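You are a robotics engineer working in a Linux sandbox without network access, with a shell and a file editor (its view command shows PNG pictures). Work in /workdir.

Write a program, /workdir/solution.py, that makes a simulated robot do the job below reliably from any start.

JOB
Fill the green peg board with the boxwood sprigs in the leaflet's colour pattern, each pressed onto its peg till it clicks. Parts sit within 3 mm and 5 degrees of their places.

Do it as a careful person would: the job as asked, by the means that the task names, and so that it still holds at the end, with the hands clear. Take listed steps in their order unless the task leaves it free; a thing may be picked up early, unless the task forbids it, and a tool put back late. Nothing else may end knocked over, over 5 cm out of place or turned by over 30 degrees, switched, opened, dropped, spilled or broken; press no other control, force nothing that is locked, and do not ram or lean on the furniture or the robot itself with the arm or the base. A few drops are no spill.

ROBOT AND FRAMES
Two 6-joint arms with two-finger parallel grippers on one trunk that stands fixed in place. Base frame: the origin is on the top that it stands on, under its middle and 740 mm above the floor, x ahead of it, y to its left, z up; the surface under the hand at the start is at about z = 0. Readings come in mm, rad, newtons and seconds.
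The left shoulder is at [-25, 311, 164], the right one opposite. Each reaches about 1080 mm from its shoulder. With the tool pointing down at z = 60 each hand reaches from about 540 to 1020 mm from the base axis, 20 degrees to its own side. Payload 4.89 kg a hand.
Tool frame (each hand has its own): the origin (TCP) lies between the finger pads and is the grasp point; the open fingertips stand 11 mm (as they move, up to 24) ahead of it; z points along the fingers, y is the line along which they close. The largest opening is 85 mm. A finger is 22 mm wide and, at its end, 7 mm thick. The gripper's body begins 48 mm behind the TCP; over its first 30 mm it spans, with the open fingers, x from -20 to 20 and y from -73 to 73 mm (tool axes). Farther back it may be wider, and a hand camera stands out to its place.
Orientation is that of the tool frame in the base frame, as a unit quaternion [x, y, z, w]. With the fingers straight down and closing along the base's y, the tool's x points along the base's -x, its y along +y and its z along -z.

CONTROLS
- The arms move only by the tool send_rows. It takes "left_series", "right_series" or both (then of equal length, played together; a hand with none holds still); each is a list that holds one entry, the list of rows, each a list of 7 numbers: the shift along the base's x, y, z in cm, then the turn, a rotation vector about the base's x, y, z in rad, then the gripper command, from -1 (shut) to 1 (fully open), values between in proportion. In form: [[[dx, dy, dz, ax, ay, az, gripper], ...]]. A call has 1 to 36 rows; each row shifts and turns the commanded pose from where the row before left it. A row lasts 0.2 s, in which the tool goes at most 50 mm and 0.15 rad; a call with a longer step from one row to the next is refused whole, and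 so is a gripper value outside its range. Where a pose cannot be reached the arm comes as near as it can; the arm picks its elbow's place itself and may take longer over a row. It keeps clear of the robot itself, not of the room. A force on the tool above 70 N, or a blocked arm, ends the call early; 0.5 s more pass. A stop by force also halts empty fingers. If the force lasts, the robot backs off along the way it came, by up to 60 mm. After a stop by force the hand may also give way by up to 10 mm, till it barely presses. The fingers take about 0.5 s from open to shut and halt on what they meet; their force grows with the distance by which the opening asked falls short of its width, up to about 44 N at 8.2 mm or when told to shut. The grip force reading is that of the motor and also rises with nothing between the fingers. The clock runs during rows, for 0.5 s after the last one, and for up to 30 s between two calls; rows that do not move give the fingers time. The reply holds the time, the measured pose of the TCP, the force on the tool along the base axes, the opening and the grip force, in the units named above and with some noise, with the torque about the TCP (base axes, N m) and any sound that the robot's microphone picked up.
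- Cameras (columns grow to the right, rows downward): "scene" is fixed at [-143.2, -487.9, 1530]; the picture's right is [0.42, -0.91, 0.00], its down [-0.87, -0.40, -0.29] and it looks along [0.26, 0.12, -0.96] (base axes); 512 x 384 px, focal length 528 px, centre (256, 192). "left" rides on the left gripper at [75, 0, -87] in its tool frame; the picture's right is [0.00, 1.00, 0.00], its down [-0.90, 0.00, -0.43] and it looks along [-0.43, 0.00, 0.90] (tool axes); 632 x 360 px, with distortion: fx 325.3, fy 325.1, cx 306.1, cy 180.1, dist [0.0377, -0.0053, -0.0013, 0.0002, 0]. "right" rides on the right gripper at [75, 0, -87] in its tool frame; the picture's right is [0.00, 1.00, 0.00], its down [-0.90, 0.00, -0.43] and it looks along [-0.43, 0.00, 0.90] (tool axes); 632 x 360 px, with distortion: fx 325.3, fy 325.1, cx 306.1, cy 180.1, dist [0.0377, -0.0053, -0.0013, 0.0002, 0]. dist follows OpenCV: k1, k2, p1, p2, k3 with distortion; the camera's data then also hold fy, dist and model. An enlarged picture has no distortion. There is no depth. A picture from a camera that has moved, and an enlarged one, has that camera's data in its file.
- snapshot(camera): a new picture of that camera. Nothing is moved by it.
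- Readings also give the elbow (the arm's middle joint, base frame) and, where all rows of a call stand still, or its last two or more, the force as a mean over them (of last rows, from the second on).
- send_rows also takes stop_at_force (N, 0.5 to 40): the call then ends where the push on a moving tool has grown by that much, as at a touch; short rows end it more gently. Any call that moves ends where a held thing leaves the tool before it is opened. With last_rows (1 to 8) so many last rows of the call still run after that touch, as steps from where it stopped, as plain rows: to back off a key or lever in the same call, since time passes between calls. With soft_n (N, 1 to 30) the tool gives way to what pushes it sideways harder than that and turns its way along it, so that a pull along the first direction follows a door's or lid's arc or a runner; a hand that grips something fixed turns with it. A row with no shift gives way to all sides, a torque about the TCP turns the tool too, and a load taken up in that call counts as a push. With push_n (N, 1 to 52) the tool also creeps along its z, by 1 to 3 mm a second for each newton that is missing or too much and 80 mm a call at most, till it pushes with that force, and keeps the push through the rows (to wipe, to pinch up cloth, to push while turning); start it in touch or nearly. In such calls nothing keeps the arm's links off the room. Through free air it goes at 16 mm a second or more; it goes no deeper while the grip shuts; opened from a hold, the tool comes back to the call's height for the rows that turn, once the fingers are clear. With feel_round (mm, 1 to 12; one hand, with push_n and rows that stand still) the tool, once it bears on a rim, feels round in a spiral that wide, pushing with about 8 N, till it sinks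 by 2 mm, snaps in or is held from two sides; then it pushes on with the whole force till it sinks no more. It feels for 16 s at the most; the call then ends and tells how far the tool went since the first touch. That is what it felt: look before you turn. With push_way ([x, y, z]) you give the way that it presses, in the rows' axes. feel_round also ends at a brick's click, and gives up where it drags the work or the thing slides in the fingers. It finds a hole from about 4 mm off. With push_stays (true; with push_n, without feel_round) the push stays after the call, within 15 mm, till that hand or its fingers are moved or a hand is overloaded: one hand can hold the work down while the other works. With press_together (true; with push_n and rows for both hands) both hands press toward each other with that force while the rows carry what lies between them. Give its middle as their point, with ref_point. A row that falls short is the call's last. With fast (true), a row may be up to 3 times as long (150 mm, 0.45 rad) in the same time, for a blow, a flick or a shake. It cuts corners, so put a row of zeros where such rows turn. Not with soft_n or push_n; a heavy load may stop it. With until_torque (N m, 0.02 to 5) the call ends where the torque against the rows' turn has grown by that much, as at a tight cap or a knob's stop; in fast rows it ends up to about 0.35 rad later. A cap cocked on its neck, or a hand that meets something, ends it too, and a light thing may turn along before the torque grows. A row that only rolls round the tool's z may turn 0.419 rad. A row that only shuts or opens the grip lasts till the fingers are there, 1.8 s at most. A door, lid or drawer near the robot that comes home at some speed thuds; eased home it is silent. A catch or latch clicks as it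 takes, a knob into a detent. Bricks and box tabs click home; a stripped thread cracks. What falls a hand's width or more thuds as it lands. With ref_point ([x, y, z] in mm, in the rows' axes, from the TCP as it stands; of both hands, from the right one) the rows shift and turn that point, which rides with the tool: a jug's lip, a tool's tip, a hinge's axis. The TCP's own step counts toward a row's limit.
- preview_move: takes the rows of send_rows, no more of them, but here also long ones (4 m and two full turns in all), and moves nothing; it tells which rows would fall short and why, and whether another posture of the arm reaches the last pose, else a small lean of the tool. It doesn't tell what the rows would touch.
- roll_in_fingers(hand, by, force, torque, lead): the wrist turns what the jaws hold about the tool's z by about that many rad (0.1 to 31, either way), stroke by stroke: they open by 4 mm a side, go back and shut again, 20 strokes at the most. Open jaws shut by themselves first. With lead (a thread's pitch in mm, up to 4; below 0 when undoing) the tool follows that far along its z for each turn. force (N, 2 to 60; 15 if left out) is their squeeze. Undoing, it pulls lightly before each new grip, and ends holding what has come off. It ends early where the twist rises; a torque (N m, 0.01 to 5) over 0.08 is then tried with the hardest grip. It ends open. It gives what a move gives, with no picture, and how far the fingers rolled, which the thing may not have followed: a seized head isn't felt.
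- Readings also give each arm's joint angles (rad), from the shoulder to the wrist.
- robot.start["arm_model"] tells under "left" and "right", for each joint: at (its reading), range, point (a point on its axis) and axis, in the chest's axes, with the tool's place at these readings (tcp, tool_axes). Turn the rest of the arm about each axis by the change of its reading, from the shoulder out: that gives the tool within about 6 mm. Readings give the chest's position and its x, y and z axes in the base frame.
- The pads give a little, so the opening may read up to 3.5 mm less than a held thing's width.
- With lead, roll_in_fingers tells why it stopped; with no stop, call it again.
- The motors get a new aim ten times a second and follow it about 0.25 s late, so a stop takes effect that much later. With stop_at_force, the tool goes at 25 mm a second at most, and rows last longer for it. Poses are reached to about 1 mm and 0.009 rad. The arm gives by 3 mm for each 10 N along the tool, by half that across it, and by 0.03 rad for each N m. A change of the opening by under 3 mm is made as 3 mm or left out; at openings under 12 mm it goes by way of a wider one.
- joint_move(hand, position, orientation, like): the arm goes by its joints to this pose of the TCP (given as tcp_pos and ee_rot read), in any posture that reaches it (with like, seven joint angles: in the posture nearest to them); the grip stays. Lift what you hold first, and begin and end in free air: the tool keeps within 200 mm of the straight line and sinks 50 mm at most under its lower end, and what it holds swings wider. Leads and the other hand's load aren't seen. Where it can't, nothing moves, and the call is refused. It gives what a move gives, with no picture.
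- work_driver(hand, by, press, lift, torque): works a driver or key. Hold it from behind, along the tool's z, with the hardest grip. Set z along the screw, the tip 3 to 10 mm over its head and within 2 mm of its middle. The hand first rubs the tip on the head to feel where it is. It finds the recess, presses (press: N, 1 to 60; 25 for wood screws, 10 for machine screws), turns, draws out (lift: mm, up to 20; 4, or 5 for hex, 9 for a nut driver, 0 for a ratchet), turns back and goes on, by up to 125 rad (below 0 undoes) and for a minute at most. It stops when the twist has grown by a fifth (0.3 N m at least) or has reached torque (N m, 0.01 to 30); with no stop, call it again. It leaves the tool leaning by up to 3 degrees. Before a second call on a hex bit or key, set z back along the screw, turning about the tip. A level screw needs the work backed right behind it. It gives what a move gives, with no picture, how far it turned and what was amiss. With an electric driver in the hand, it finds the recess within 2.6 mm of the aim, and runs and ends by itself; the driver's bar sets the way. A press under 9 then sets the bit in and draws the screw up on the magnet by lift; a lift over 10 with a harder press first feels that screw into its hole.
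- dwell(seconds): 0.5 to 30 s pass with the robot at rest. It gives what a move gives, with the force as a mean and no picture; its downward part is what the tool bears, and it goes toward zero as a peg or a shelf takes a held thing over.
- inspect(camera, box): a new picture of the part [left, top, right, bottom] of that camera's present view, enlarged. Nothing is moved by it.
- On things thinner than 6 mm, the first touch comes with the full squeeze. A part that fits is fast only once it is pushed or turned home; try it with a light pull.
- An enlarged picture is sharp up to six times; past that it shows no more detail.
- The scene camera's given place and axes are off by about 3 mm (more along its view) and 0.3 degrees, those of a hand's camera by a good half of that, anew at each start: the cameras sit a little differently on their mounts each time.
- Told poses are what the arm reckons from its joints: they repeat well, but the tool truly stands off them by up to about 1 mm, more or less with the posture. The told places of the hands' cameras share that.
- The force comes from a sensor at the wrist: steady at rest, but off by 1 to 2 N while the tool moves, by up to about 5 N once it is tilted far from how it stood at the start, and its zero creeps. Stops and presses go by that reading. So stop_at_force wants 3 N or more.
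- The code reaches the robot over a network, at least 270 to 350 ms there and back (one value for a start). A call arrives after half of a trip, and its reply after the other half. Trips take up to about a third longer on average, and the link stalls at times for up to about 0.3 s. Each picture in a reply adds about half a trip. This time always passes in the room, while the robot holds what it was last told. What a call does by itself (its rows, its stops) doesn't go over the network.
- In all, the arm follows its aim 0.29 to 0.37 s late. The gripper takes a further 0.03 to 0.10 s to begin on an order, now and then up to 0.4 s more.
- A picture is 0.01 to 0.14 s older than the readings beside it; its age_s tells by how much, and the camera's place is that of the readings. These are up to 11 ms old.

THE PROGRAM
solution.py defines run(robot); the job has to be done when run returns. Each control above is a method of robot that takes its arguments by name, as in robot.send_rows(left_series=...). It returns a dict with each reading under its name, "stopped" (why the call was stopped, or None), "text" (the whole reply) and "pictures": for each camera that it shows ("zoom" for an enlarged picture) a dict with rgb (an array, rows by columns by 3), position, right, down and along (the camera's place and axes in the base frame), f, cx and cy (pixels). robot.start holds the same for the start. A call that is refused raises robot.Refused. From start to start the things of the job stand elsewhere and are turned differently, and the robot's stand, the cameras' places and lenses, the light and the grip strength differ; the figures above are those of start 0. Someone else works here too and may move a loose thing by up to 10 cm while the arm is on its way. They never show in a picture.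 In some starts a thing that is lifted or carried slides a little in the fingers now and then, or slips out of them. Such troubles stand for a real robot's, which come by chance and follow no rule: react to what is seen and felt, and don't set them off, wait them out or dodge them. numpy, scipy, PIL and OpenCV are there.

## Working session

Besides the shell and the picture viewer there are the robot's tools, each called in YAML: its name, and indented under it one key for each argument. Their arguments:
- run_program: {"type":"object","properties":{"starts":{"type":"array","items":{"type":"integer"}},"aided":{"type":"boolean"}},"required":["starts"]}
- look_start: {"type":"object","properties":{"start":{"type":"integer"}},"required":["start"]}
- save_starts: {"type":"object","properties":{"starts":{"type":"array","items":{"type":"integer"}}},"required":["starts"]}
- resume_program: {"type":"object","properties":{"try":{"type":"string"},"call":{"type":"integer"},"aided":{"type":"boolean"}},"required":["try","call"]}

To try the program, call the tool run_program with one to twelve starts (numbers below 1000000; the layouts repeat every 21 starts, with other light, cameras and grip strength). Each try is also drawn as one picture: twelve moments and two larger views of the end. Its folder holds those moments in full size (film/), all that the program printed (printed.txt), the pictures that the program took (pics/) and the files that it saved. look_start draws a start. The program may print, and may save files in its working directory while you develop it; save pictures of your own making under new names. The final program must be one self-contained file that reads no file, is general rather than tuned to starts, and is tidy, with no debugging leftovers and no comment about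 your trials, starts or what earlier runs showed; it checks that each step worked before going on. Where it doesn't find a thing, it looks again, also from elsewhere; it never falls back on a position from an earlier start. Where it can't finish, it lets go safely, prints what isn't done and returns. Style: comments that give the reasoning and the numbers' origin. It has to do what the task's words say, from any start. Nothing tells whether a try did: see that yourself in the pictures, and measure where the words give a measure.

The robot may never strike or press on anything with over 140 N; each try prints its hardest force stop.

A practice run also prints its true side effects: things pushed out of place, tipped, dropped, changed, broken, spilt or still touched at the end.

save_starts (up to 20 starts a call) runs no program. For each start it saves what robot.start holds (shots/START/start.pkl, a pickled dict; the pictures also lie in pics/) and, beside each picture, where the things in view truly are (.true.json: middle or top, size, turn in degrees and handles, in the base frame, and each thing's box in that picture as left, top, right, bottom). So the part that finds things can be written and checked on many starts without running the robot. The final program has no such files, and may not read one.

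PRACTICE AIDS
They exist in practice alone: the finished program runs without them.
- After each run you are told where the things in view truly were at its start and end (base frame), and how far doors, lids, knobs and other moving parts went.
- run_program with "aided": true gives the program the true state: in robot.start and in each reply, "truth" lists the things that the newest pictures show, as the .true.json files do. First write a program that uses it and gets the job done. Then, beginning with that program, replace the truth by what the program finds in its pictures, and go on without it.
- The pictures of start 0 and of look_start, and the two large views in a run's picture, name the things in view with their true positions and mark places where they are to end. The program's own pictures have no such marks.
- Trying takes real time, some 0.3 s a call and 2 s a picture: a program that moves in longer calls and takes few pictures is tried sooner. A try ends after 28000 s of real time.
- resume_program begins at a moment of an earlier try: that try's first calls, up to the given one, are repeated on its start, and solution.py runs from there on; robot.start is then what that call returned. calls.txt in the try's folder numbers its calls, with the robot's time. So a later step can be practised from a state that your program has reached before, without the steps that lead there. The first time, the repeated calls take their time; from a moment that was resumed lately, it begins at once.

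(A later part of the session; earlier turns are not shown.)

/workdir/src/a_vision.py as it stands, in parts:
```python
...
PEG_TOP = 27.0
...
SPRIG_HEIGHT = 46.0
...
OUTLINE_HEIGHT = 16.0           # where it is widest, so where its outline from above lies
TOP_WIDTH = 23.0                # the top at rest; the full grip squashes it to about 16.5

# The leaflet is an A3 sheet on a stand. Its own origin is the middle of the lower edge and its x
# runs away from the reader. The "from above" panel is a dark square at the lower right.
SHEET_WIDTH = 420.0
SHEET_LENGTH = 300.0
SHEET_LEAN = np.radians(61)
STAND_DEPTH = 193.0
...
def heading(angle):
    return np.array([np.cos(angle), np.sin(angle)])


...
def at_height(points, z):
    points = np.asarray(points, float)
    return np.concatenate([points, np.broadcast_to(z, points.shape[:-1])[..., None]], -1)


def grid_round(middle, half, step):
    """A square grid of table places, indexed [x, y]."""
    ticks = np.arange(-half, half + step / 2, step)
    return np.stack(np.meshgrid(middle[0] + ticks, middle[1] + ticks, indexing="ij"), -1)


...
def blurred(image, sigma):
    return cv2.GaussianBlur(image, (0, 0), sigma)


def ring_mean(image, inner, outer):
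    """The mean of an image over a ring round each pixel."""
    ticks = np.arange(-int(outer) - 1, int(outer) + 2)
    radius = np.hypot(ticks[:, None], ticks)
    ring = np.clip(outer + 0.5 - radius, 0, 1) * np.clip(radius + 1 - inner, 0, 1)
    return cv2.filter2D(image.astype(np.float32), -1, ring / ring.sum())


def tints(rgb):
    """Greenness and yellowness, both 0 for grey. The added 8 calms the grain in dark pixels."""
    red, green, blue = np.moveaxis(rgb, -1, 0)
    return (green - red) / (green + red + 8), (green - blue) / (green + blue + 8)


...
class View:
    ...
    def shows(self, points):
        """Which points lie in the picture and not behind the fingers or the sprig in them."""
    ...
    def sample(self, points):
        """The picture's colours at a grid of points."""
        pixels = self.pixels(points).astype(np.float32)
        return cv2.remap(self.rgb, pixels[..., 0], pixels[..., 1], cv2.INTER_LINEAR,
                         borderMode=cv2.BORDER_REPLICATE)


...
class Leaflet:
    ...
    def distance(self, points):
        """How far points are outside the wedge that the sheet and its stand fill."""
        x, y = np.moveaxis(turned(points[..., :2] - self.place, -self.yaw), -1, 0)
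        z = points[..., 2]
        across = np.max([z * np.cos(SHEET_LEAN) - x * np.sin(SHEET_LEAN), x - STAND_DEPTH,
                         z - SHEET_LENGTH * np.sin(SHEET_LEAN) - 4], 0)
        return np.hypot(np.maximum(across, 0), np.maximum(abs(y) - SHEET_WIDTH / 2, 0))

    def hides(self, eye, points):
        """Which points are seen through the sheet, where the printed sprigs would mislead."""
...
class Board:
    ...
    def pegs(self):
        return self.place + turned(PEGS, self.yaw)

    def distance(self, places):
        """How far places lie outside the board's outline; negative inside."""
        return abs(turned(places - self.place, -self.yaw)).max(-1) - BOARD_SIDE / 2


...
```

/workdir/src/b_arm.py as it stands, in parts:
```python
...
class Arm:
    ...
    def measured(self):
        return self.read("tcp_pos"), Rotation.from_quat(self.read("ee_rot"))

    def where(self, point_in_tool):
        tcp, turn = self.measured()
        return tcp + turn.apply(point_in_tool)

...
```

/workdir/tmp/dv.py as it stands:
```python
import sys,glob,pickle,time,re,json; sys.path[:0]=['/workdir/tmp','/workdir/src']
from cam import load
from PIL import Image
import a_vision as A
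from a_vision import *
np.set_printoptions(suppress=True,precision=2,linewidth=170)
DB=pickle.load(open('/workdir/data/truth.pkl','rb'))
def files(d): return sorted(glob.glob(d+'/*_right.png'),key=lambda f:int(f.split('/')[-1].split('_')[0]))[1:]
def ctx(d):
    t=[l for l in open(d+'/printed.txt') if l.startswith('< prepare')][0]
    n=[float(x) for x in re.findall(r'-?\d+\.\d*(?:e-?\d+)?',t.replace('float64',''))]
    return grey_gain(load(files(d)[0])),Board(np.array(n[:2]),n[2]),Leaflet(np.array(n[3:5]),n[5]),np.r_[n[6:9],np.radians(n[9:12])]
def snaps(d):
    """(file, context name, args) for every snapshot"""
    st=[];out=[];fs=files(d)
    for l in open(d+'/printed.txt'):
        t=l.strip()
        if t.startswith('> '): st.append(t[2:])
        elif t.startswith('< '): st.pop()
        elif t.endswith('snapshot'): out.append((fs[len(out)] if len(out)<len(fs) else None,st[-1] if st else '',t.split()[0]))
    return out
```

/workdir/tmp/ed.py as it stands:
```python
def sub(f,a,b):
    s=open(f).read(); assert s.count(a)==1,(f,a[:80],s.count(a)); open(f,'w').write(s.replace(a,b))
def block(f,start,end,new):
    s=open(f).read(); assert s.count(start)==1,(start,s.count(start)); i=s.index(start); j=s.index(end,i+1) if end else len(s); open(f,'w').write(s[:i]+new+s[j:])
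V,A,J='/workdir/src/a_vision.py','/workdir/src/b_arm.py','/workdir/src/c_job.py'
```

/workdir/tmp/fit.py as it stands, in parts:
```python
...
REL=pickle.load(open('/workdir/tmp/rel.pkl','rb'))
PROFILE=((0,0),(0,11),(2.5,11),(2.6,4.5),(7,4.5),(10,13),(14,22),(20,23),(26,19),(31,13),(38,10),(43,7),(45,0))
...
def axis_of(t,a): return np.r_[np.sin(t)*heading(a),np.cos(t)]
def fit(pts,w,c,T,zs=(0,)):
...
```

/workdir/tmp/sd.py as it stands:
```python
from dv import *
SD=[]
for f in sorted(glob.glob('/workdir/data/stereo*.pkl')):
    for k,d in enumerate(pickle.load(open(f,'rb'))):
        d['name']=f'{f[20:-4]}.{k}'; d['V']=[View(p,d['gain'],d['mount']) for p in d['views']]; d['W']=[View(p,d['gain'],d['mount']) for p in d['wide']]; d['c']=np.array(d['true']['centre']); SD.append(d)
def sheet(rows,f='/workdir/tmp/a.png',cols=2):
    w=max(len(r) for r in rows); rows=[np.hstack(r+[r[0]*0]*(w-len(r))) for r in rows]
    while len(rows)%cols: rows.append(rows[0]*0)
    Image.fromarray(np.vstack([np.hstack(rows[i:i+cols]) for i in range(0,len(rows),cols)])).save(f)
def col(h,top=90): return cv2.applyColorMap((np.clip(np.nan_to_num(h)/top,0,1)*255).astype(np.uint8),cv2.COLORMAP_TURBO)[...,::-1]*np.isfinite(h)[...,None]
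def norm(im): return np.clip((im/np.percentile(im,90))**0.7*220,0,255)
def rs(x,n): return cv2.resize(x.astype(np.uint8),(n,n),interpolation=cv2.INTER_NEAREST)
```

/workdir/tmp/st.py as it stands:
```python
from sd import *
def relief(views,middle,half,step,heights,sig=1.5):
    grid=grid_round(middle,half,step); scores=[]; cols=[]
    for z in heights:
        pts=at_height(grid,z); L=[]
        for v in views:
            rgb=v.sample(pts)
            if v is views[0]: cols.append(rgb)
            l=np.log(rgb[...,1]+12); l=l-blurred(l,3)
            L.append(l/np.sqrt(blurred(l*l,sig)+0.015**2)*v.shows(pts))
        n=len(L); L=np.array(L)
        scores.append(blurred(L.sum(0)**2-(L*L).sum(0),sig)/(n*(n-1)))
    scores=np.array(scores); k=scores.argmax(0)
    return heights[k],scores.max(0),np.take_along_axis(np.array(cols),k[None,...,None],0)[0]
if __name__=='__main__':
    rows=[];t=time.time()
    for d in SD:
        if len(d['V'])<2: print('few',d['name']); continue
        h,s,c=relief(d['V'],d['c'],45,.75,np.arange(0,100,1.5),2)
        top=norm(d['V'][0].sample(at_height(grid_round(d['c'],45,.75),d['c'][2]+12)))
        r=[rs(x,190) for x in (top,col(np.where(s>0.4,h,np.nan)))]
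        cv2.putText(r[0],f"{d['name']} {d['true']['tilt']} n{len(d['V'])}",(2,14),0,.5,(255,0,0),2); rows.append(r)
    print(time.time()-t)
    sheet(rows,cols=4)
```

View /workdir/tmp/a.png

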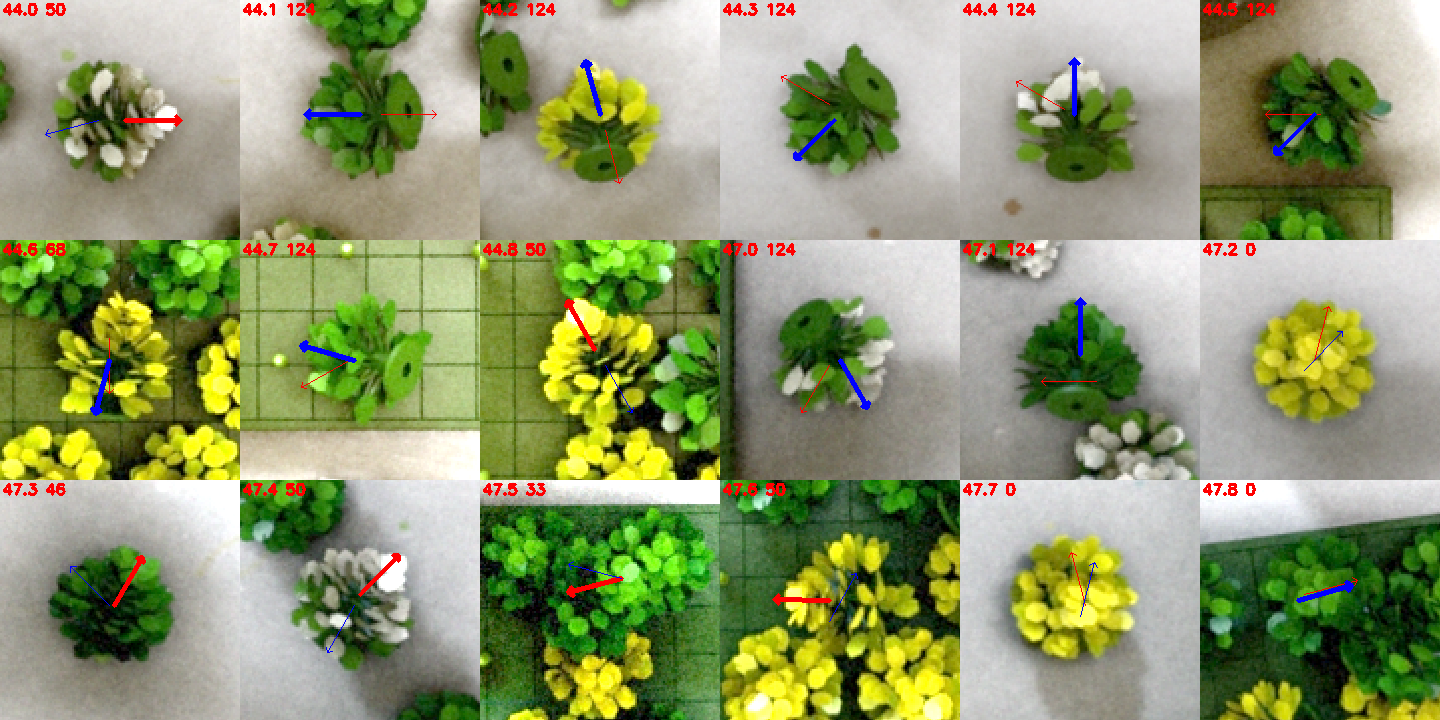

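```bash
cd /workdir && cat > tmp/q.py <<'E'
from fit import *
from st import relief
T=np.where(D>-2,np.exp(-(D+2)**2/18),0.4+0.6*np.exp(-(D+2)**2/18))
H={t:np.zeros((80,50)) for t in (0,48,124)}
for d in SD:
    if d['c'][2]>30: continue
    h,s,c=REL[d['name']]; g=grid_round(d['c'],45,.75); m=(s>0.3)&(h>8); pts=at_height(g,h)[m]
    b=fit(pts[::4],s[m][::4],d['c'],T)[0]; ax=axis_of(np.radians(b[1]),np.radians(b[2])); q=pts-np.r_[d['c'][:2],b[3][2]]; hh=q@ax; r=np.sqrt(np.maximum((q*q).sum(-1)-hh*hh,0))
    H[b[1]]+=np.histogram2d(hh+38,r,(np.arange(81),np.arange(51)),weights=s[m])[0]
ims=[]
for t in H:
    x=H[t]/(np.arange(50)+2); x=np.clip(x/np.percentile(x,99),0,1); im=cv2.resize((np.dstack([x]*3)*255).astype(np.uint8),(300,480),interpolation=cv2.INTER_NEAREST)
    cv2.polylines(im,[np.array([(6*r,6*(h+15)) for h,r in PROFILE]).astype(np.int32)],0,(255,0,0)); ims.append(im[::-1])
Image.fromarray(np.hstack(ims)).save('tmp/b.png')
rows=[];t=time.time()
for d in SD[:9:2]+SD[9::2]:
    h,s,c=relief(d['W'],d['at'],200,2.,np.arange(0,100,4.),2)
    top=norm(c); r=[rs(x,301) for x in (top,col(np.where(s>0.35,h,np.nan)))]
    p=(d['c'][:2]-d['at'][:2]+200)*.75; cv2.circle(r[1],(int(p[1]),int(p[0])),22,(255,255,255))
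    cv2.putText(r[0],f"{d['name']} {d['true']['tilt']} n{len(d['W'])}",(2,14),0,.5,(255,0,0),2); rows.append(r)
print(time.time()-t); sheet(rows,cols=3)
E
python3 tmp/q.py
```

```text
7.443707466125488
```

View /workdir/tmp/a.png

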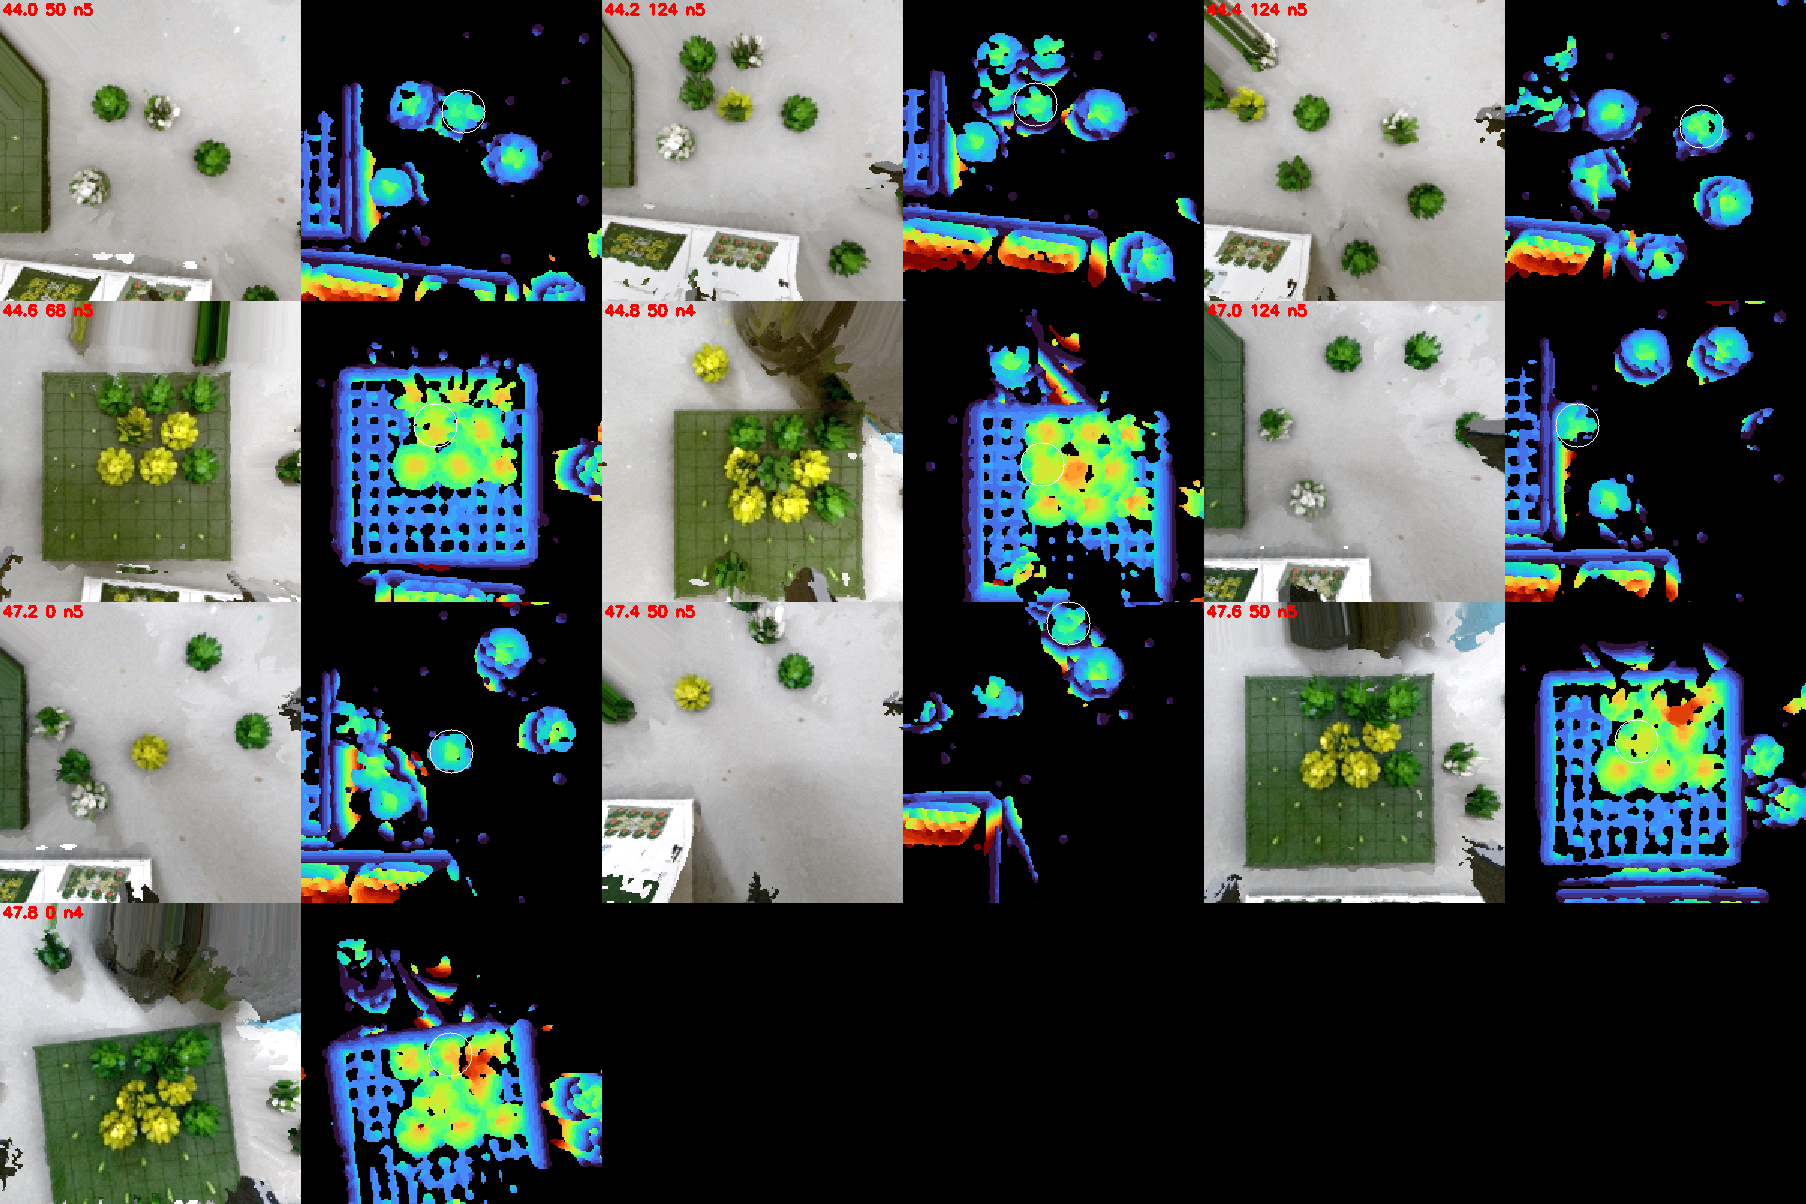

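View /workdir/tmp/b.png

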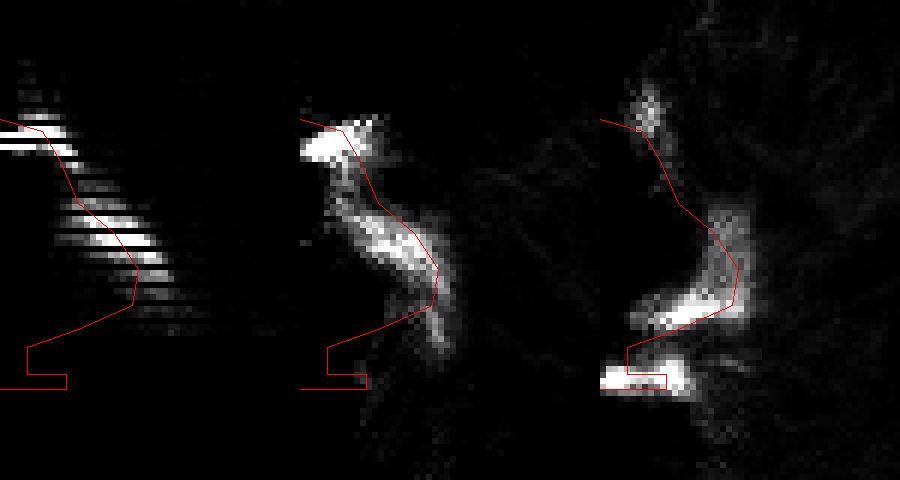

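```bash
cd /workdir && cat >> src/a_vision.py <<'E'


def relief(views, middle, half, step):
    """The surface over a square of the table, by stereo: for each place the point at whose height
    the pictures' fine patterns agree best, and how well they agree there (1 at the most)."""
    grid = grid_round(middle, half, step)
    heights = np.arange(0, 100, 2 * step)
    agreements = []
    for z in heights:
        points = at_height(grid, z)
        patterns = []
        for view in views:
            level = np.log(view.sample(points)[..., 1] + 12)
            level -= blurred(level, 3)
            patterns.append(view.shows(points) * level / np.sqrt(blurred(level ** 2, 2) + 0.015 ** 2))
        products = sum(patterns) ** 2 - sum(pattern ** 2 for pattern in patterns)
        agreements.append(blurred(products, 2) / (len(views) * (len(views) - 1)))
    return at_height(grid, heights[np.argmax(agreements, 0)]), np.max(agreements, 0)


@dataclass
class Stray:
    """A sprig that may lie anyhow: its middle, its tilt, and the bearing to which its top points."""
    middle: np.ndarray
    tilt: float = 0.0
    azimuth: float = 0.0


def fit_stray(points, weights, guess):
    """The resting pose near a guess that puts most stereo points on the sprig's surface."""
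    drawing = np.ones((200, 200), np.uint8)         # 2 px a mm; rows from 50 mm below the middle
    outline = np.array([(2 * radius, 2 * (height - SPRIG_HEIGHT / 2 + 50)) for height, radius in SPRIG_PROFILE])
    cv2.polylines(drawing, [outline.round().astype(np.int32)], False, 0)
    nearness = np.exp(-(ndimage.distance_transform_edt(drawing) / 2 / 2.5) ** 2 / 2)
    middles = at_height(grid_round(guess, 10, 2).reshape(-1, 2), guess[2])
    best, most = None, 0
    for tilt, sink in RESTS:
        offsets = points - (middles - (0, 0, sink))[:, None]
        squares = (offsets ** 2).sum(-1)
        for azimuth in np.radians(range(0, 360, 15) if tilt else [0]):
            along = offsets @ np.r_[np.sin(tilt) * heading(azimuth), np.cos(tilt)]
            cells = np.clip([2 * (along + 50), 2 * np.sqrt(abs(squares - along ** 2))], 0, 199).round().astype(int)
            scores = nearness[cells[0], cells[1]] @ weights
            if scores.max() > most:
                best, most = Stray(middles[scores.argmax()] - (0, 0, sink), tilt, azimuth), scores.max()
    return best


def find_strays(views, board, leaflet, feet, middle, half, step):
    """Heaps of foliage other than the upright sprigs with these feet, the plainest first."""
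    if len(views) < 3:
        return []
    points, agreement = relief(views, middle, half, step)
    places, z = points[..., :2], points[..., 2]
    # What is known: the table, the board with its pegs, and a roomy cone over each sprig.
    known = np.where(board.distance(places) < 8, PEG_TOP + 3, 12.0)
    for foot in feet:
        known = np.maximum(known, foot[2] + SPRIG_HEIGHT + 6 - np.maximum(np.linalg.norm(places - foot[:2], axis=-1) - 10, 0))
    heap = (agreement > 0.3) & (z > known) & ~leaflet.hides(views[0].eye, points)
    # Every sprig has some strongly tinted leaves, even a white one.
    leaves = heap & (tints(views[0].sample(points))[1] > 0.42)
    cover = ring_mean(heap, 0, 18 / step)
    peaks = (cover == ndimage.maximum_filter(cover, int(40 / step))) & (cover > 0.3)
    strays = []
    for i, j in sorted(np.argwhere(peaks & (ring_mean(leaves, 0, 25 / step) > 0.02)), key=lambda at: -cover[tuple(at)]):
        away = np.linalg.norm(places - places[i, j], axis=-1)
        # On the board it may lie on pegs or on other sprigs, so its height has to be measured.
        top = np.percentile(z[heap & (away < 20)], 85) if board.distance(places[i, j]) < 20 else 0
        near = heap & (away < 40) & (np.random.default_rng(0).random(z.shape) < step ** 2 / 2)
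        strays.append(fit_stray(points[near], agreement[near], at_height(places[i, j], max(top - 17, SPRIG_HEIGHT / 2))))
        strays[-1].dbg = (round(float(cover[i, j]), 2), round(float(ring_mean(leaves, 0, 25 / step)[i, j]), 2))
    return strays
E
cat > tmp/e4.py <<'E'
from ed import *
sub(V,'''TOP_WIDTH = 23.0                # the top at rest; the full grip squashes it to about 16.5
''','''TOP_WIDTH = 23.0                # the top at rest; the full grip squashes it to about 16.5
# Its surface in stereo pictures (height, radius): the foot's disc, the ring of leaves, the top.
SPRIG_PROFILE = ((1.5, 0), (1.5, 12), (3, 5), (11, 7), (13, 22), (21, 22), (27, 13), (33, 7), (41, 9), (42, 0))
# How it can come to rest (tilt, and how much lower its middle then is): on its foot, on the rims
# of the foot and the leaves, or on the leaves and the top.
RESTS = ((0.0, 0), (np.radians(48), -1), (np.radians(124), 2))
''')
E
(cd tmp; python3 e4.py); cat > tmp/fs.py <<'E'
from sd import *
for d in SD:
    B=Board(*d['board']); L=Leaflet(*d['leaflet']); feet=[np.r_[p,0] for p,_ in d['loose']]+[np.r_[B.pegs()[i],16] for i,_ in d['planted']]
    T=[t for t in d['all']]
    def show(S):
        o=''
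        for s in S:
            t=min(T,key=lambda t:np.linalg.norm(t['centre']-s.middle)); e=s.middle-t['centre']
            o+=f" [{'*' if np.linalg.norm(np.array(t['centre'])-d['c'])<3 else ''}{t['tilt']}>{np.degrees(s.tilt):.0f}@{np.degrees(s.azimuth):.0f} e{np.round(e).astype(int).tolist()} {getattr(s,'dbg','')}{' FALSE '+str(s.middle) if np.linalg.norm(e)>25 else ''}]"
        return o
    t=time.time(); w=show(find_strays(d['W'],B,L,feet,d['at'][:2],200,2.)); t1=time.time()
    c=show(find_strays(d['V'],B,L,feet,d['c'][:2]+(7,-5),64,.8))
    print(d['name'],d['colour'][0],f'{t1-t:.1f} {time.time()-t1:.1f}s\n   W',w,'\n   C',c)
E
python3 tmp/fs.py
```

```text
44.0 w 1.4 1.6s
   W  [*50>48@90 e[-1, 0, 0] (1.0, 0.18)] [*50>48@90 e[-1, 0, 0] (1.0, 0.18)] [*50>48@90 e[-1, 0, 0] (1.0, 0.18)] [*50>48@90 e[-1, 0, 0] (1.0, 0.18)] [*50>48@90 e[-1, 0, 0] (1.0, 0.17)] [*50>48@90 e[-1, 0, 0] (1.0, 0.17)] 
   C  [*50>48@90 e[-1, 1, 0] (0.93, 0.21)]
44.1 g 1.0 1.5s
   W  [50>48@105 e[-3, -2, 0] (1.0, 0.21)] [*124>48@0 e[7, 2, 3] (0.89, 0.49)] 
   C  [50>124@90 e[1, -11, -3] (0.88, 0.31)] [*124>124@270 e[0, -1, 0] (0.79, 0.45)]
44.2 y 1.1 1.7s
   W  [*124>48@180 e[-5, 0, 3] (0.99, 0.67)] [50>124@60 e[4, -1, -3] (0.98, 0.28)] [124>48@270 e[13, 15, 3] (0.81, 0.43)] 
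   C  [*124>124@195 e[-3, -1, 0] (0.82, 0.52)] [50>48@135 e[12, -3, 0] (0.7, 0.13)] [124>124@285 e[2, -3, 0] (0.69, 0.33)]
44.3 g 1.1 1.6s
   W  [*124>124@45 e[2, -1, 0] (0.98, 0.49)] [*124>124@45 e[2, -1, 0] (0.98, 0.5)] [124>48@0 e[5, 0, 3] (0.87, 0.64)] [50>124@60 e[22, 9, -3] (0.6, 0.05)] 
   C  [*124>124@315 e[1, -1, 0] (0.79, 0.41)]
44.4 w 1.2 1.6s
   W  [*124>124@195 e[-2, 0, 0] (1.0, 0.36)] [124>124@60 e[-2, 1, 0] (0.99, 0.51)] [50>124@60 e[4, 1, -3] (0.8, 0.19)] 
   C  [*124>124@180 e[-2, -1, 0] (0.83, 0.31)]
44.5 g 1.1 1.3s
   W  [*124>124@45 e[-2, 7, 0] (0.74, 0.23)] 
   C  [*124>124@315 e[-2, -3, 0] (0.82, 0.4)]
44.6 y 0.9 1.4s
   W  [*68>124@30 e[9, -1, -4] (0.96, 0.77)] 
   C  [*68>124@15 e[10, -3, -4] (0.94, 0.63)]
44.7 g 1.5 1.4s
   W  [*124>48@300 e[4, -3, 3] (1.0, 0.84)] [*124>48@300 e[4, -3, 3] (1.0, 0.88)] [*124>48@300 e[4, -3, 3] (1.0, 0.9)] [*124>48@300 e[4, -3, 3] (1.0, 0.88)] [*124>48@300 e[4, -3, 3] (1.0, 0.85)] [*124>48@300 e[4, -3, 3] (1.0, 0.89)] [*124>48@300 e[4, -3, 3] (1.0, 0.91)] [*124>48@300 e[4, -3, 3] (1.0, 0.89)] [*124>48@300 e[4, -3, 3] (1.0, 0.86)] [*124>48@300 e[4, -3, 3] (1.0, 0.89)] [*124>48@300 e[4, -3, 3] (1.0, 0.91)] [*124>48@300 e[4, -3, 3] (1.0, 0.89)] [*124>48@300 e[4, -3, 3] (1.0, 0.87)] [68>48@180 e[-1, 1, -1] (0.8, 0.62)] 
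   C  [*124>124@255 e[-1, -3, 0] (0.91, 0.64)]
44.8 g 2.0 1.5s
   W  [148>124@105 e[-2, -5, -1] (1.0, 0.78)] [148>124@105 e[-2, -5, -1] (1.0, 0.8)] [148>124@105 e[-2, -5, -1] (1.0, 0.79)] [148>124@105 e[-2, -5, -1] (1.0, 0.81)] [148>124@105 e[-2, -5, -1] (1.0, 0.82)] [148>124@105 e[-2, -5, -1] (1.0, 0.83)] [148>124@105 e[-2, -5, -1] (1.0, 0.81)] [148>124@105 e[-2, -5, -1] (1.0, 0.8)] [148>124@105 e[-2, -5, -1] (1.0, 0.83)] [148>124@105 e[-2, -5, -1] (1.0, 0.83)] [148>124@105 e[-2, -5, -1] (1.0, 0.82)] [148>124@105 e[-2, -5, -1] (1.0, 0.8)] [148>124@105 e[-2, -5, -1] (1.0, 0.82)] [148>124@105 e[-2, -5, -1] (1.0, 0.81)] [148>124@105 e[-2, -5, -1] (1.0, 0.8)] [148>124@105 e[-2, -5, -1] (1.0, 0.78)] [148>124@105 e[-2, -5, -1] (1.0, 0.77)] [148>124@105 e[-2, -5, -1] (1.0, 0.73)] [*50>124@30 e[5, 3, -7] (0.98, 0.72)] [124>48@75 e[-4, -1, 3] (0.77, 0.58)] [0>124@165 e[-35, 79, -2] (0.65, 0.25) FALSE [  98.65 -444.46   21.  ]] 
   C  [148>124@90 e[-2, -1, 1] (0.94, 0.59)]
47.0 w 1.6 1.5s
   W  [*124>48@315 e[-2, -6, 3] (1.0, 0.35)] [*124>48@330 e[0, -4, 3] (1.0, 0.35)] [*124>48@330 e[0, -4, 3] (1.0, 0.36)] [*124>48@330 e[0, -4, 3] (1.0, 0.36)] [*124>48@330 e[0, -4, 3] (1.0, 0.36)] [*124>124@30 e[2, -2, 0] (1.0, 0.36)] [*124>124@30 e[2, -2, 0] (1.0, 0.36)] [*124>124@30 e[2, -2, 0] (1.0, 0.36)] [*124>124@30 e[2, -2, 0] (1.0, 0.36)] [*124>124@30 e[2, -2, 0] (1.0, 0.35)] [*124>124@30 e[2, -2, 0] (1.0, 0.36)] [*124>124@30 e[2, -2, 0] (1.0, 0.35)] 
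   C  [*124>124@45 e[1, 0, 0] (0.75, 0.29)]
47.1 g 1.1 1.5s
   W  [*124>124@150 e[-3, -3, 0] (1.0, 0.45)] [124>48@315 e[-2, -4, 3] (0.86, 0.26)] 
   C  [124>48@255 e[8, -4, 3] (0.83, 0.2)] [*124>124@165 e[-4, -3, 0] (0.71, 0.36)]
47.2 y 5.1 1.5s
   W  [*0>124@330 e[5, -4, -2] (1.0, 0.73)] [*0>124@330 e[5, -4, -2] (1.0, 0.77)] [*0>124@330 e[5, -4, -2] (1.0, 0.8)] [*0>124@330 e[5, -4, -2] (1.0, 0.82)] [*0>124@330 e[5, -4, -2] (1.0, 0.65)] [*0>124@330 e[5, -4, -2] (1.0, 0.7)] [*0>124@330 e[5, -4, -2] (1.0, 0.75)] [*0>124@330 e[5, -4, -2] (1.0, 0.79)] [*0>124@330 e[5, -4, -2] (1.0, 0.82)] [*0>124@330 e[5, -4, -2] (1.0, 0.84)] [*0>124@330 e[5, -4, -2] (1.0, 0.84)] [*0>124@330 e[5, -4, -2] (1.0, 0.66)] [*0>124@330 e[5, -4, -2] (1.0, 0.7)] [*0>124@330 e[5, -4, -2] (1.0, 0.75)] [*0>124@330 e[5, -4, -2] (1.0, 0.79)] [*0>124@330 e[5, -4, -2] (1.0, 0.83)] [*0>124@330 e[5, -4, -2] (1.0, 0.84)] [*0>124@330 e[5, -4, -2] (1.0, 0.84)] [*0>124@330 e[5, -4, -2] (1.0, 0.65)] [*0>124@330 e[5, -4, -2] (1.0, 0.69)] [*0>124@330 e[5, -4, -2] (1.0, 0.74)] [*0>124@330 e[5, -4, -2] (1.0, 0.78)] [*0>124@330 e[5, -4, -2] (1.0, 0.81)] [*0>124@330 e[5, -4, -2] (1.0, 0.83)] [*0>124@330 e[5, -4, -2] (1.0, 0.83)] [*0>124@330 e[5, -4, -2] (1.0, 0.8)] [*0>124@330 e[5, -4, -2] (1.0, 0.68)] [*0>124@330 e[5, -4, -2] (1.0, 0.72)] [*0>124@330 e[5, -4, -2] (1.0, 0.75)] [*0>124@330 e[5, -4, -2] (1.0, 0.78)] [*0>124@330 e[5, -4, -2] (1.0, 0.79)] [*0>124@330 e[5, -4, -2] (1.0, 0.79)] [*0>124@330 e[5, -4, -2] (1.0, 0.76)] [*0>124@330 e[5, -4, -2] (1.0, 0.74)] [124>48@315 e[3, -35, 3] (1.0, 0.12) FALSE [ 340. -238.   24.]] [124>48@315 e[3, -35, 3] (1.0, 0.12) FALSE [ 340. -238.   24.]] [124>48@315 e[3, -35, 3] (1.0, 0.15) FALSE [ 340. -238.   24.]] [124>48@255 e[-3, -17, 3] (1.0, 0.18)] [124>48@315 e[3, -35, 3] (1.0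, 0.13) FALSE [ 340. -238.   24.]] [124>48@315 e[3, -35, 3] (1.0, 0.16) FALSE [ 340. -238.   24.]] [124>48@255 e[-3, -17, 3] (1.0, 0.19)] [124>48@255 e[-1, -15, 3] (1.0, 0.21)] [124>48@255 e[-1, -13, 3] (1.0, 0.25)] [124>48@315 e[3, -35, 3] (1.0, 0.13) FALSE [ 340. -238.   24.]] [124>48@315 e[3, -35, 3] (1.0, 0.16) FALSE [ 340. -238.   24.]] [124>48@255 e[-3, -17, 3] (1.0, 0.19)] [124>48@255 e[-1, -15, 3] (1.0, 0.22)] [124>48@255 e[-1, -13, 3] (1.0, 0.25)] [124>48@225 e[-3, -11, 3] (1.0, 0.28)] [124>48@315 e[3, -35, 3] (1.0, 0.13) FALSE [ 340. -238.   24.]] [124>48@315 e[3, -35, 3] (1.0, 0.16) FALSE [ 340. -238.   24.]] [124>48@255 e[-3, -17, 3] (1.0, 0.19)] [124>48@255 e[-1, -15, 3] (1.0, 0.22)] [124>48@255 e[-1, -13, 3] (1.0, 0.24)] [124>48@225 e[-3, -11, 3] (1.0, 0.28)] [124>124@180 e[-3, -9, 0] (1.0, 0.31)] [124>124@180 e[-3, -7, 0] (1.0, 0.35)] [124>48@315 e[3, -35, 3] (1.0, 0.13) FALSE [ 340. -238.   24.]] [124>48@315 e[3, -35, 3] (1.0, 0.16) FALSE [ 340. -238.   24.]] [124>48@255 e[-1, -17, 3] (1.0, 0.19)] [124>48@255 e[-1, -15, 3] (1.0, 0.21)] [124>48@315 e[3, -35, 3] (1.0, 0.13) FALSE [ 340. -238.   24.]] [124>48@315 e[3, -35, 3] (1.0, 0.15) FALSE [ 340. -238.   24.]] [124>48@330 e[0, 0, 3] (0.9, 0.29)] 
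   C  [*0>0@0 e[0, -3, 0] (0.96, 0.63)]
47.3 g 3.9 1.6s
   W  [*46>48@150 e[3, -3, 0] (1.0, 0.59)] [*46>48@150 e[3, -3, 0] (1.0, 0.59)] [*46>48@150 e[3, -3, 0] (1.0, 0.58)] [*46>48@165 e[3, -5, 0] (1.0, 0.39)] [*46>48@150 e[3, -3, 0] (1.0, 0.43)] [*46>48@150 e[3, -3, 0] (1.0, 0.47)] [*46>48@150 e[3, -3, 0] (1.0, 0.51)] [*46>48@150 e[3, -3, 0] (1.0, 0.54)] [*46>48@150 e[3, -3, 0] (1.0, 0.58)] [*46>48@150 e[3, -3, 0] (1.0, 0.59)] [*46>48@150 e[3, -3, 0] (1.0, 0.58)] [*46>48@150 e[3, -3, 0] (1.0, 0.57)] [*46>48@150 e[3, -3, 0] (1.0, 0.56)] [*46>48@165 e[3, -5, 0] (1.0, 0.38)] [*46>48@150 e[3, -3, 0] (1.0, 0.42)] [*46>48@150 e[3, -3, 0] (1.0, 0.46)] [*46>48@150 e[3, -3, 0] (1.0, 0.5)] [*46>48@150 e[3, -3, 0] (1.0, 0.53)] [*46>48@150 e[3, -3, 0] (1.0, 0.57)] [*46>48@150 e[3, -3, 0] (1.0, 0.58)] [*46>48@150 e[3, -3, 0] (1.0, 0.58)] [*46>48@150 e[3, -3, 0] (1.0, 0.57)] [*46>48@150 e[3, -3, 0] (1.0, 0.55)] [*46>48@150 e[3, -3, 0] (1.0, 0.41)] [*46>48@150 e[3, -3, 0] (1.0, 0.45)] [*46>48@150 e[3, -3, 0] (1.0, 0.48)] [*46>48@150 e[3, -3, 0] (1.0, 0.52)] [*46>48@150 e[3, -3, 0] (1.0, 0.55)] [*46>48@150 e[3, -3, 0] (1.0, 0.56)] [*46>48@150 e[3, -3, 0] (1.0, 0.56)] [*46>48@150 e[3, -3, 0] (1.0, 0.55)] [*46>48@150 e[3, -3, 0] (1.0, 0.53)] [*46>48@150 e[3, -3, 0] (1.0, 0.39)] [*46>48@150 e[3, -3, 0] (1.0, 0.43)] [*46>48@150 e[3, -3, 0] (1.0, 0.46)] [*46>48@150 e[3, -3, 0] (1.0, 0.49)] [*46>48@150 e[3, -3, 0] (1.0, 0.51)] [*46>48@150 e[3, -3, 0] (1.0, 0.53)] [*46>48@150 e[3, -3, 0] (1.0, 0.52)] [*46>48@150 e[3, -3, 0] (1.0, 0.51)] [*46>48@150 e[3, -3, 0] (1.0, 0.49)] [*46>48@150 e[3, -3, 0] (1.0, 0.47)] [*46>48@150 e[3, -3, 0] (1.0, 0.45)] [0>0@0 e[-3, -2, 0] (1.0, 0.68)] [124>124@30 e[2, 0, 0] (0.99, 0.3)] [124>124@45 e[3, -3, 0] (0.97, 0.35)] [124>48@345 e[24, -6, 3] (0.96, 0.03)] 
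   C  [*46>48@150 e[2, -1, 0] (0.78, 0.29)]
47.4 w 1.0 1.5s
   W  [*50>48@150 e[1, -1, 0] (0.99, 0.2)] 
   C  [*50>48@150 e[0, 0, 0] (0.9, 0.14)]
47.5 g 1.0 1.5s
   W  [124>124@150 e[-3, -4, 0] (0.97, 0.34)] [*33>124@165 e[-6, -4, -4] (0.95, 0.61)] [46>48@75 e[14, -17, 0] (0.91, 0.49)] [46>124@255 e[2, -37, -3] (0.78, 0.04) FALSE [ 186.59 -167.96   21.  ]] 
   C  [*33>124@75 e[0, -1, -2] (0.93, 0.48)]
47.6 y 1.1 1.5s
   W  [124>124@0 e[0, -1, 0] (1.0, 0.25)] [*50>124@0 e[-1, 2, -7] (0.98, 0.69)] [*50>124@0 e[-1, 2, -7] (0.98, 0.73)] [49>124@180 e[2, -4, -8] (0.88, 0.56)] 
   C  [*50>48@270 e[-5, -3, -2] (0.88, 0.57)] [49>124@285 e[5, -7, -4] (0.62, 0.35)]
47.7 g 1.3 1.6s
   W  [124>124@270 e[-4, -1, 0] (1.0, 0.19)] [124>124@270 e[-4, -1, 0] (1.0, 0.19)] [50>124@0 e[-1, 2, -7] (0.93, 0.68)] [0>48@30 e[145, 25, -15] (0.89, 0.38) FALSE [ 439.59 -398.96   24.  ]] [49>124@225 e[2, 4, -4] (0.65, 0.36)] 
   C  [*0>0@0 e[4, 2, 0] (0.99, 0.69)]
47.8 g 7.6 2.0s
   W  [0>0@0 e[1, 0, 0] (1.0, 0.77)] [0>0@0 e[1, 0, 0] (1.0, 0.78)] [0>0@0 e[1, 0, 0] (1.0, 0.8)] [0>0@0 e[1, 0, 0] (1.0, 0.82)] [0>0@0 e[1, 0, 0] (1.0, 0.83)] [0>0@0 e[1, 0, 0] (1.0, 0.83)] [0>0@0 e[1, 0, 0] (1.0, 0.85)] [0>0@0 e[1, 0, 0] (1.0, 0.86)] [0>0@0 e[1, 0, 0] (1.0, 0.84)] [0>0@0 e[1, 0, 0] (1.0, 0.81)] [0>0@0 e[1, 0, 0] (1.0, 0.84)] [0>0@0 e[1, 0, 0] (1.0, 0.85)] [0>0@0 e[1, 0, 0] (1.0, 0.83)] [0>0@0 e[1, 0, 0] (1.0, 0.8)] [0>0@0 e[1, 0, 0] (1.0, 0.78)] [0>0@0 e[1, 0, 0] (1.0, 0.81)] [0>0@0 e[1, 0, 0] (1.0, 0.82)] [0>0@0 e[1, 0, 0] (1.0, 0.8)] [0>0@0 e[1, 0, 0] (1.0, 0.78)] [0>0@0 e[1, 0, 0] (1.0, 0.76)] [0>0@0 e[1, 0, 0] (1.0, 0.75)] [0>0@0 e[1, 0, 0] (1.0, 0.77)] [0>0@0 e[1, 0, 0] (1.0, 0.78)] [0>0@0 e[1, 0, 0] (1.0, 0.77)] [0>0@0 e[1, 0, 0] (1.0, 0.76)] [0>0@0 e[1, 0, 0] (1.0, 0.74)] [124>124@75 e[-2, 3, 0] (1.0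, 0.31)] [124>124@75 e[-2, 3, 0] (1.0, 0.32)] [124>124@75 e[-2, 3, 0] (1.0, 0.34)] [124>124@75 e[-2, 3, 0] (1.0, 0.35)] [124>124@75 e[-2, 5, 0] (1.0, 0.35)] [124>124@75 e[-2, 3, 0] (1.0, 0.31)] [124>124@75 e[-2, 3, 0] (1.0, 0.33)] [124>124@75 e[-2, 3, 0] (1.0, 0.35)] [124>124@75 e[-2, 3, 0] (1.0, 0.36)] [124>124@75 e[-2, 5, 0] (1.0, 0.36)] [124>124@75 e[-2, 3, 0] (1.0, 0.31)] [124>124@75 e[-2, 3, 0] (1.0, 0.32)] [124>124@75 e[-2, 3, 0] (1.0, 0.35)] [124>124@75 e[-2, 3, 0] (1.0, 0.37)] [124>124@75 e[-2, 5, 0] (1.0, 0.37)] [124>124@75 e[-2, 3, 0] (1.0, 0.31)] [124>124@75 e[-2, 3, 0] (1.0, 0.32)] [124>124@75 e[-2, 3, 0] (1.0, 0.34)] [124>124@75 e[-2, 3, 0] (1.0, 0.36)] [124>124@75 e[-2, 5, 0] (1.0, 0.36)] [124>124@75 e[-2, 3, 0] (1.0, 0.31)] [124>124@75 e[-2, 3, 0] (1.0, 0.32)] [124>124@75 e[-2, 3, 0] (1.0, 0.33)] [124>124@75 e[-2, 3, 0] (1.0, 0.34)] [124>124@75 e[-2, 5, 0] (1.0, 0.35)] [124>124@75 e[-2, 3, 0] (1.0, 0.3)] [124>124@75 e[-2, 3, 0] (1.0, 0.3)] [124>124@75 e[-2, 3, 0] (1.0, 0.31)] [124>124@75 e[-2, 3, 0] (1.0, 0.32)] [124>124@75 e[-2, 3, 0] (1.0, 0.32)] [124>124@75 e[-2, 5, 0] (1.0, 0.32)] [124>124@75 e[-2, 3, 0] (1.0, 0.28)] [124>124@75 e[-2, 3, 0] (1.0, 0.29)] [124>124@75 e[-2, 3, 0] (1.0, 0.3)] [124>124@75 e[-2, 3, 0] (1.0, 0.3)] [124>124@75 e[-2, 3, 0] (1.0, 0.3)] [124>124@75 e[-2, 5, 0] (1.0, 0.3)] [124>124@75 e[-2, 3, 0] (1.0, 0.26)] [124>124@75 e[-2, 3, 0] (1.0, 0.27)] [124>124@75 e[-2, 3, 0] (1.0, 0.28)] [124>124@75 e[-2, 3, 0] (1.0, 0.29)] [124>124@75 e[-2, 3, 0] (1.0, 0.29)] [124>124@75 e[-2, 3, 0] (1.0, 0.28)] [124>124@75 e[-2, 5, 0] (1.0, 0.28)] [124>124@75 e[-2, 3, 0] (1.0, 0.25)] [124>124@75 e[-2, 3, 0] (1.0, 0.26)] [124>124@75 e[-2, 3, 0] (1.0, 0.27)] [124>124@75 e[-2, 3, 0] (1.0, 0.27)] [124>124@75 e[-2, 3, 0] (1.0, 0.27)] [124>124@75 e[-2, 5, 0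] (1.0, 0.26)] [124>124@75 e[-2, 3, 0] (1.0, 0.24)] [124>124@75 e[-2, 3, 0] (1.0, 0.25)] [124>124@75 e[-2, 3, 0] (1.0, 0.26)] [124>124@75 e[-2, 3, 0] (1.0, 0.25)] [124>124@75 e[-2, 5, 0] (1.0, 0.25)] [124>124@75 e[0, 3, 0] (1.0, 0.23)] [124>124@75 e[0, 3, 0] (1.0, 0.24)] [124>124@75 e[0, 3, 0] (1.0, 0.24)] [124>124@75 e[0, 5, 0] (1.0, 0.24)] [124>124@75 e[2, 3, 0] (1.0, 0.21)] [124>124@75 e[2, 3, 0] (1.0, 0.22)] [124>124@75 e[2, 5, 0] (1.0, 0.22)] [0>0@0 e[6, -4, 0] (1.0, 0.82)] [0>0@0 e[6, -4, 0] (1.0, 0.84)] [0>0@0 e[6, -4, 0] (1.0, 0.86)] [0>0@0 e[6, -4, 0] (1.0, 0.84)] [0>0@0 e[6, -4, 0] (1.0, 0.87)] [0>0@0 e[6, -4, 0] (1.0, 0.88)] [0>0@0 e[6, -4, 0] (1.0, 0.83)] [0>0@0 e[6, -4, 0] (1.0, 0.86)] [0>0@0 e[6, -4, 0] (1.0, 0.88)] [0>0@0 e[6, -4, 0] (1.0, 0.88)] [0>0@0 e[6, -4, 0] (1.0, 0.87)] [0>0@0 e[6, -4, 0] (1.0, 0.86)] [0>0@0 e[6, -4, 0] (1.0, 0.86)] [0>0@0 e[6, -4, 0] (1.0, 0.85)] [0>0@0 e[6, -4, 0] (1.0, 0.83)] [0>0@0 e[6, -4, 0] (1.0, 0.84)] [0>0@0 e[6, -4, 0] (1.0, 0.83)] [0>0@0 e[6, -4, 0] (1.0, 0.81)] [46>48@135 e[-2, 1, -1] (0.98, 0.72)] [0>0@0 e[7, -2, 0] (0.97, 0.56)] [126>124@345 e[2, 0, 0] (0.85, 0.19)] [0>124@210 e[4, -3, -2] (0.68, 0.33)] 
   C  [0>0@0 e[-2, -1, 3] (0.94, 0.59)] [46>48@135 e[-2, 0, 1] (0.8, 0.47)] [*0>124@60 e[9, 13, 12] (0.77, 0.45)] [50>124@60 e[1, -8, -3] (0.57, 0.32)]
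```

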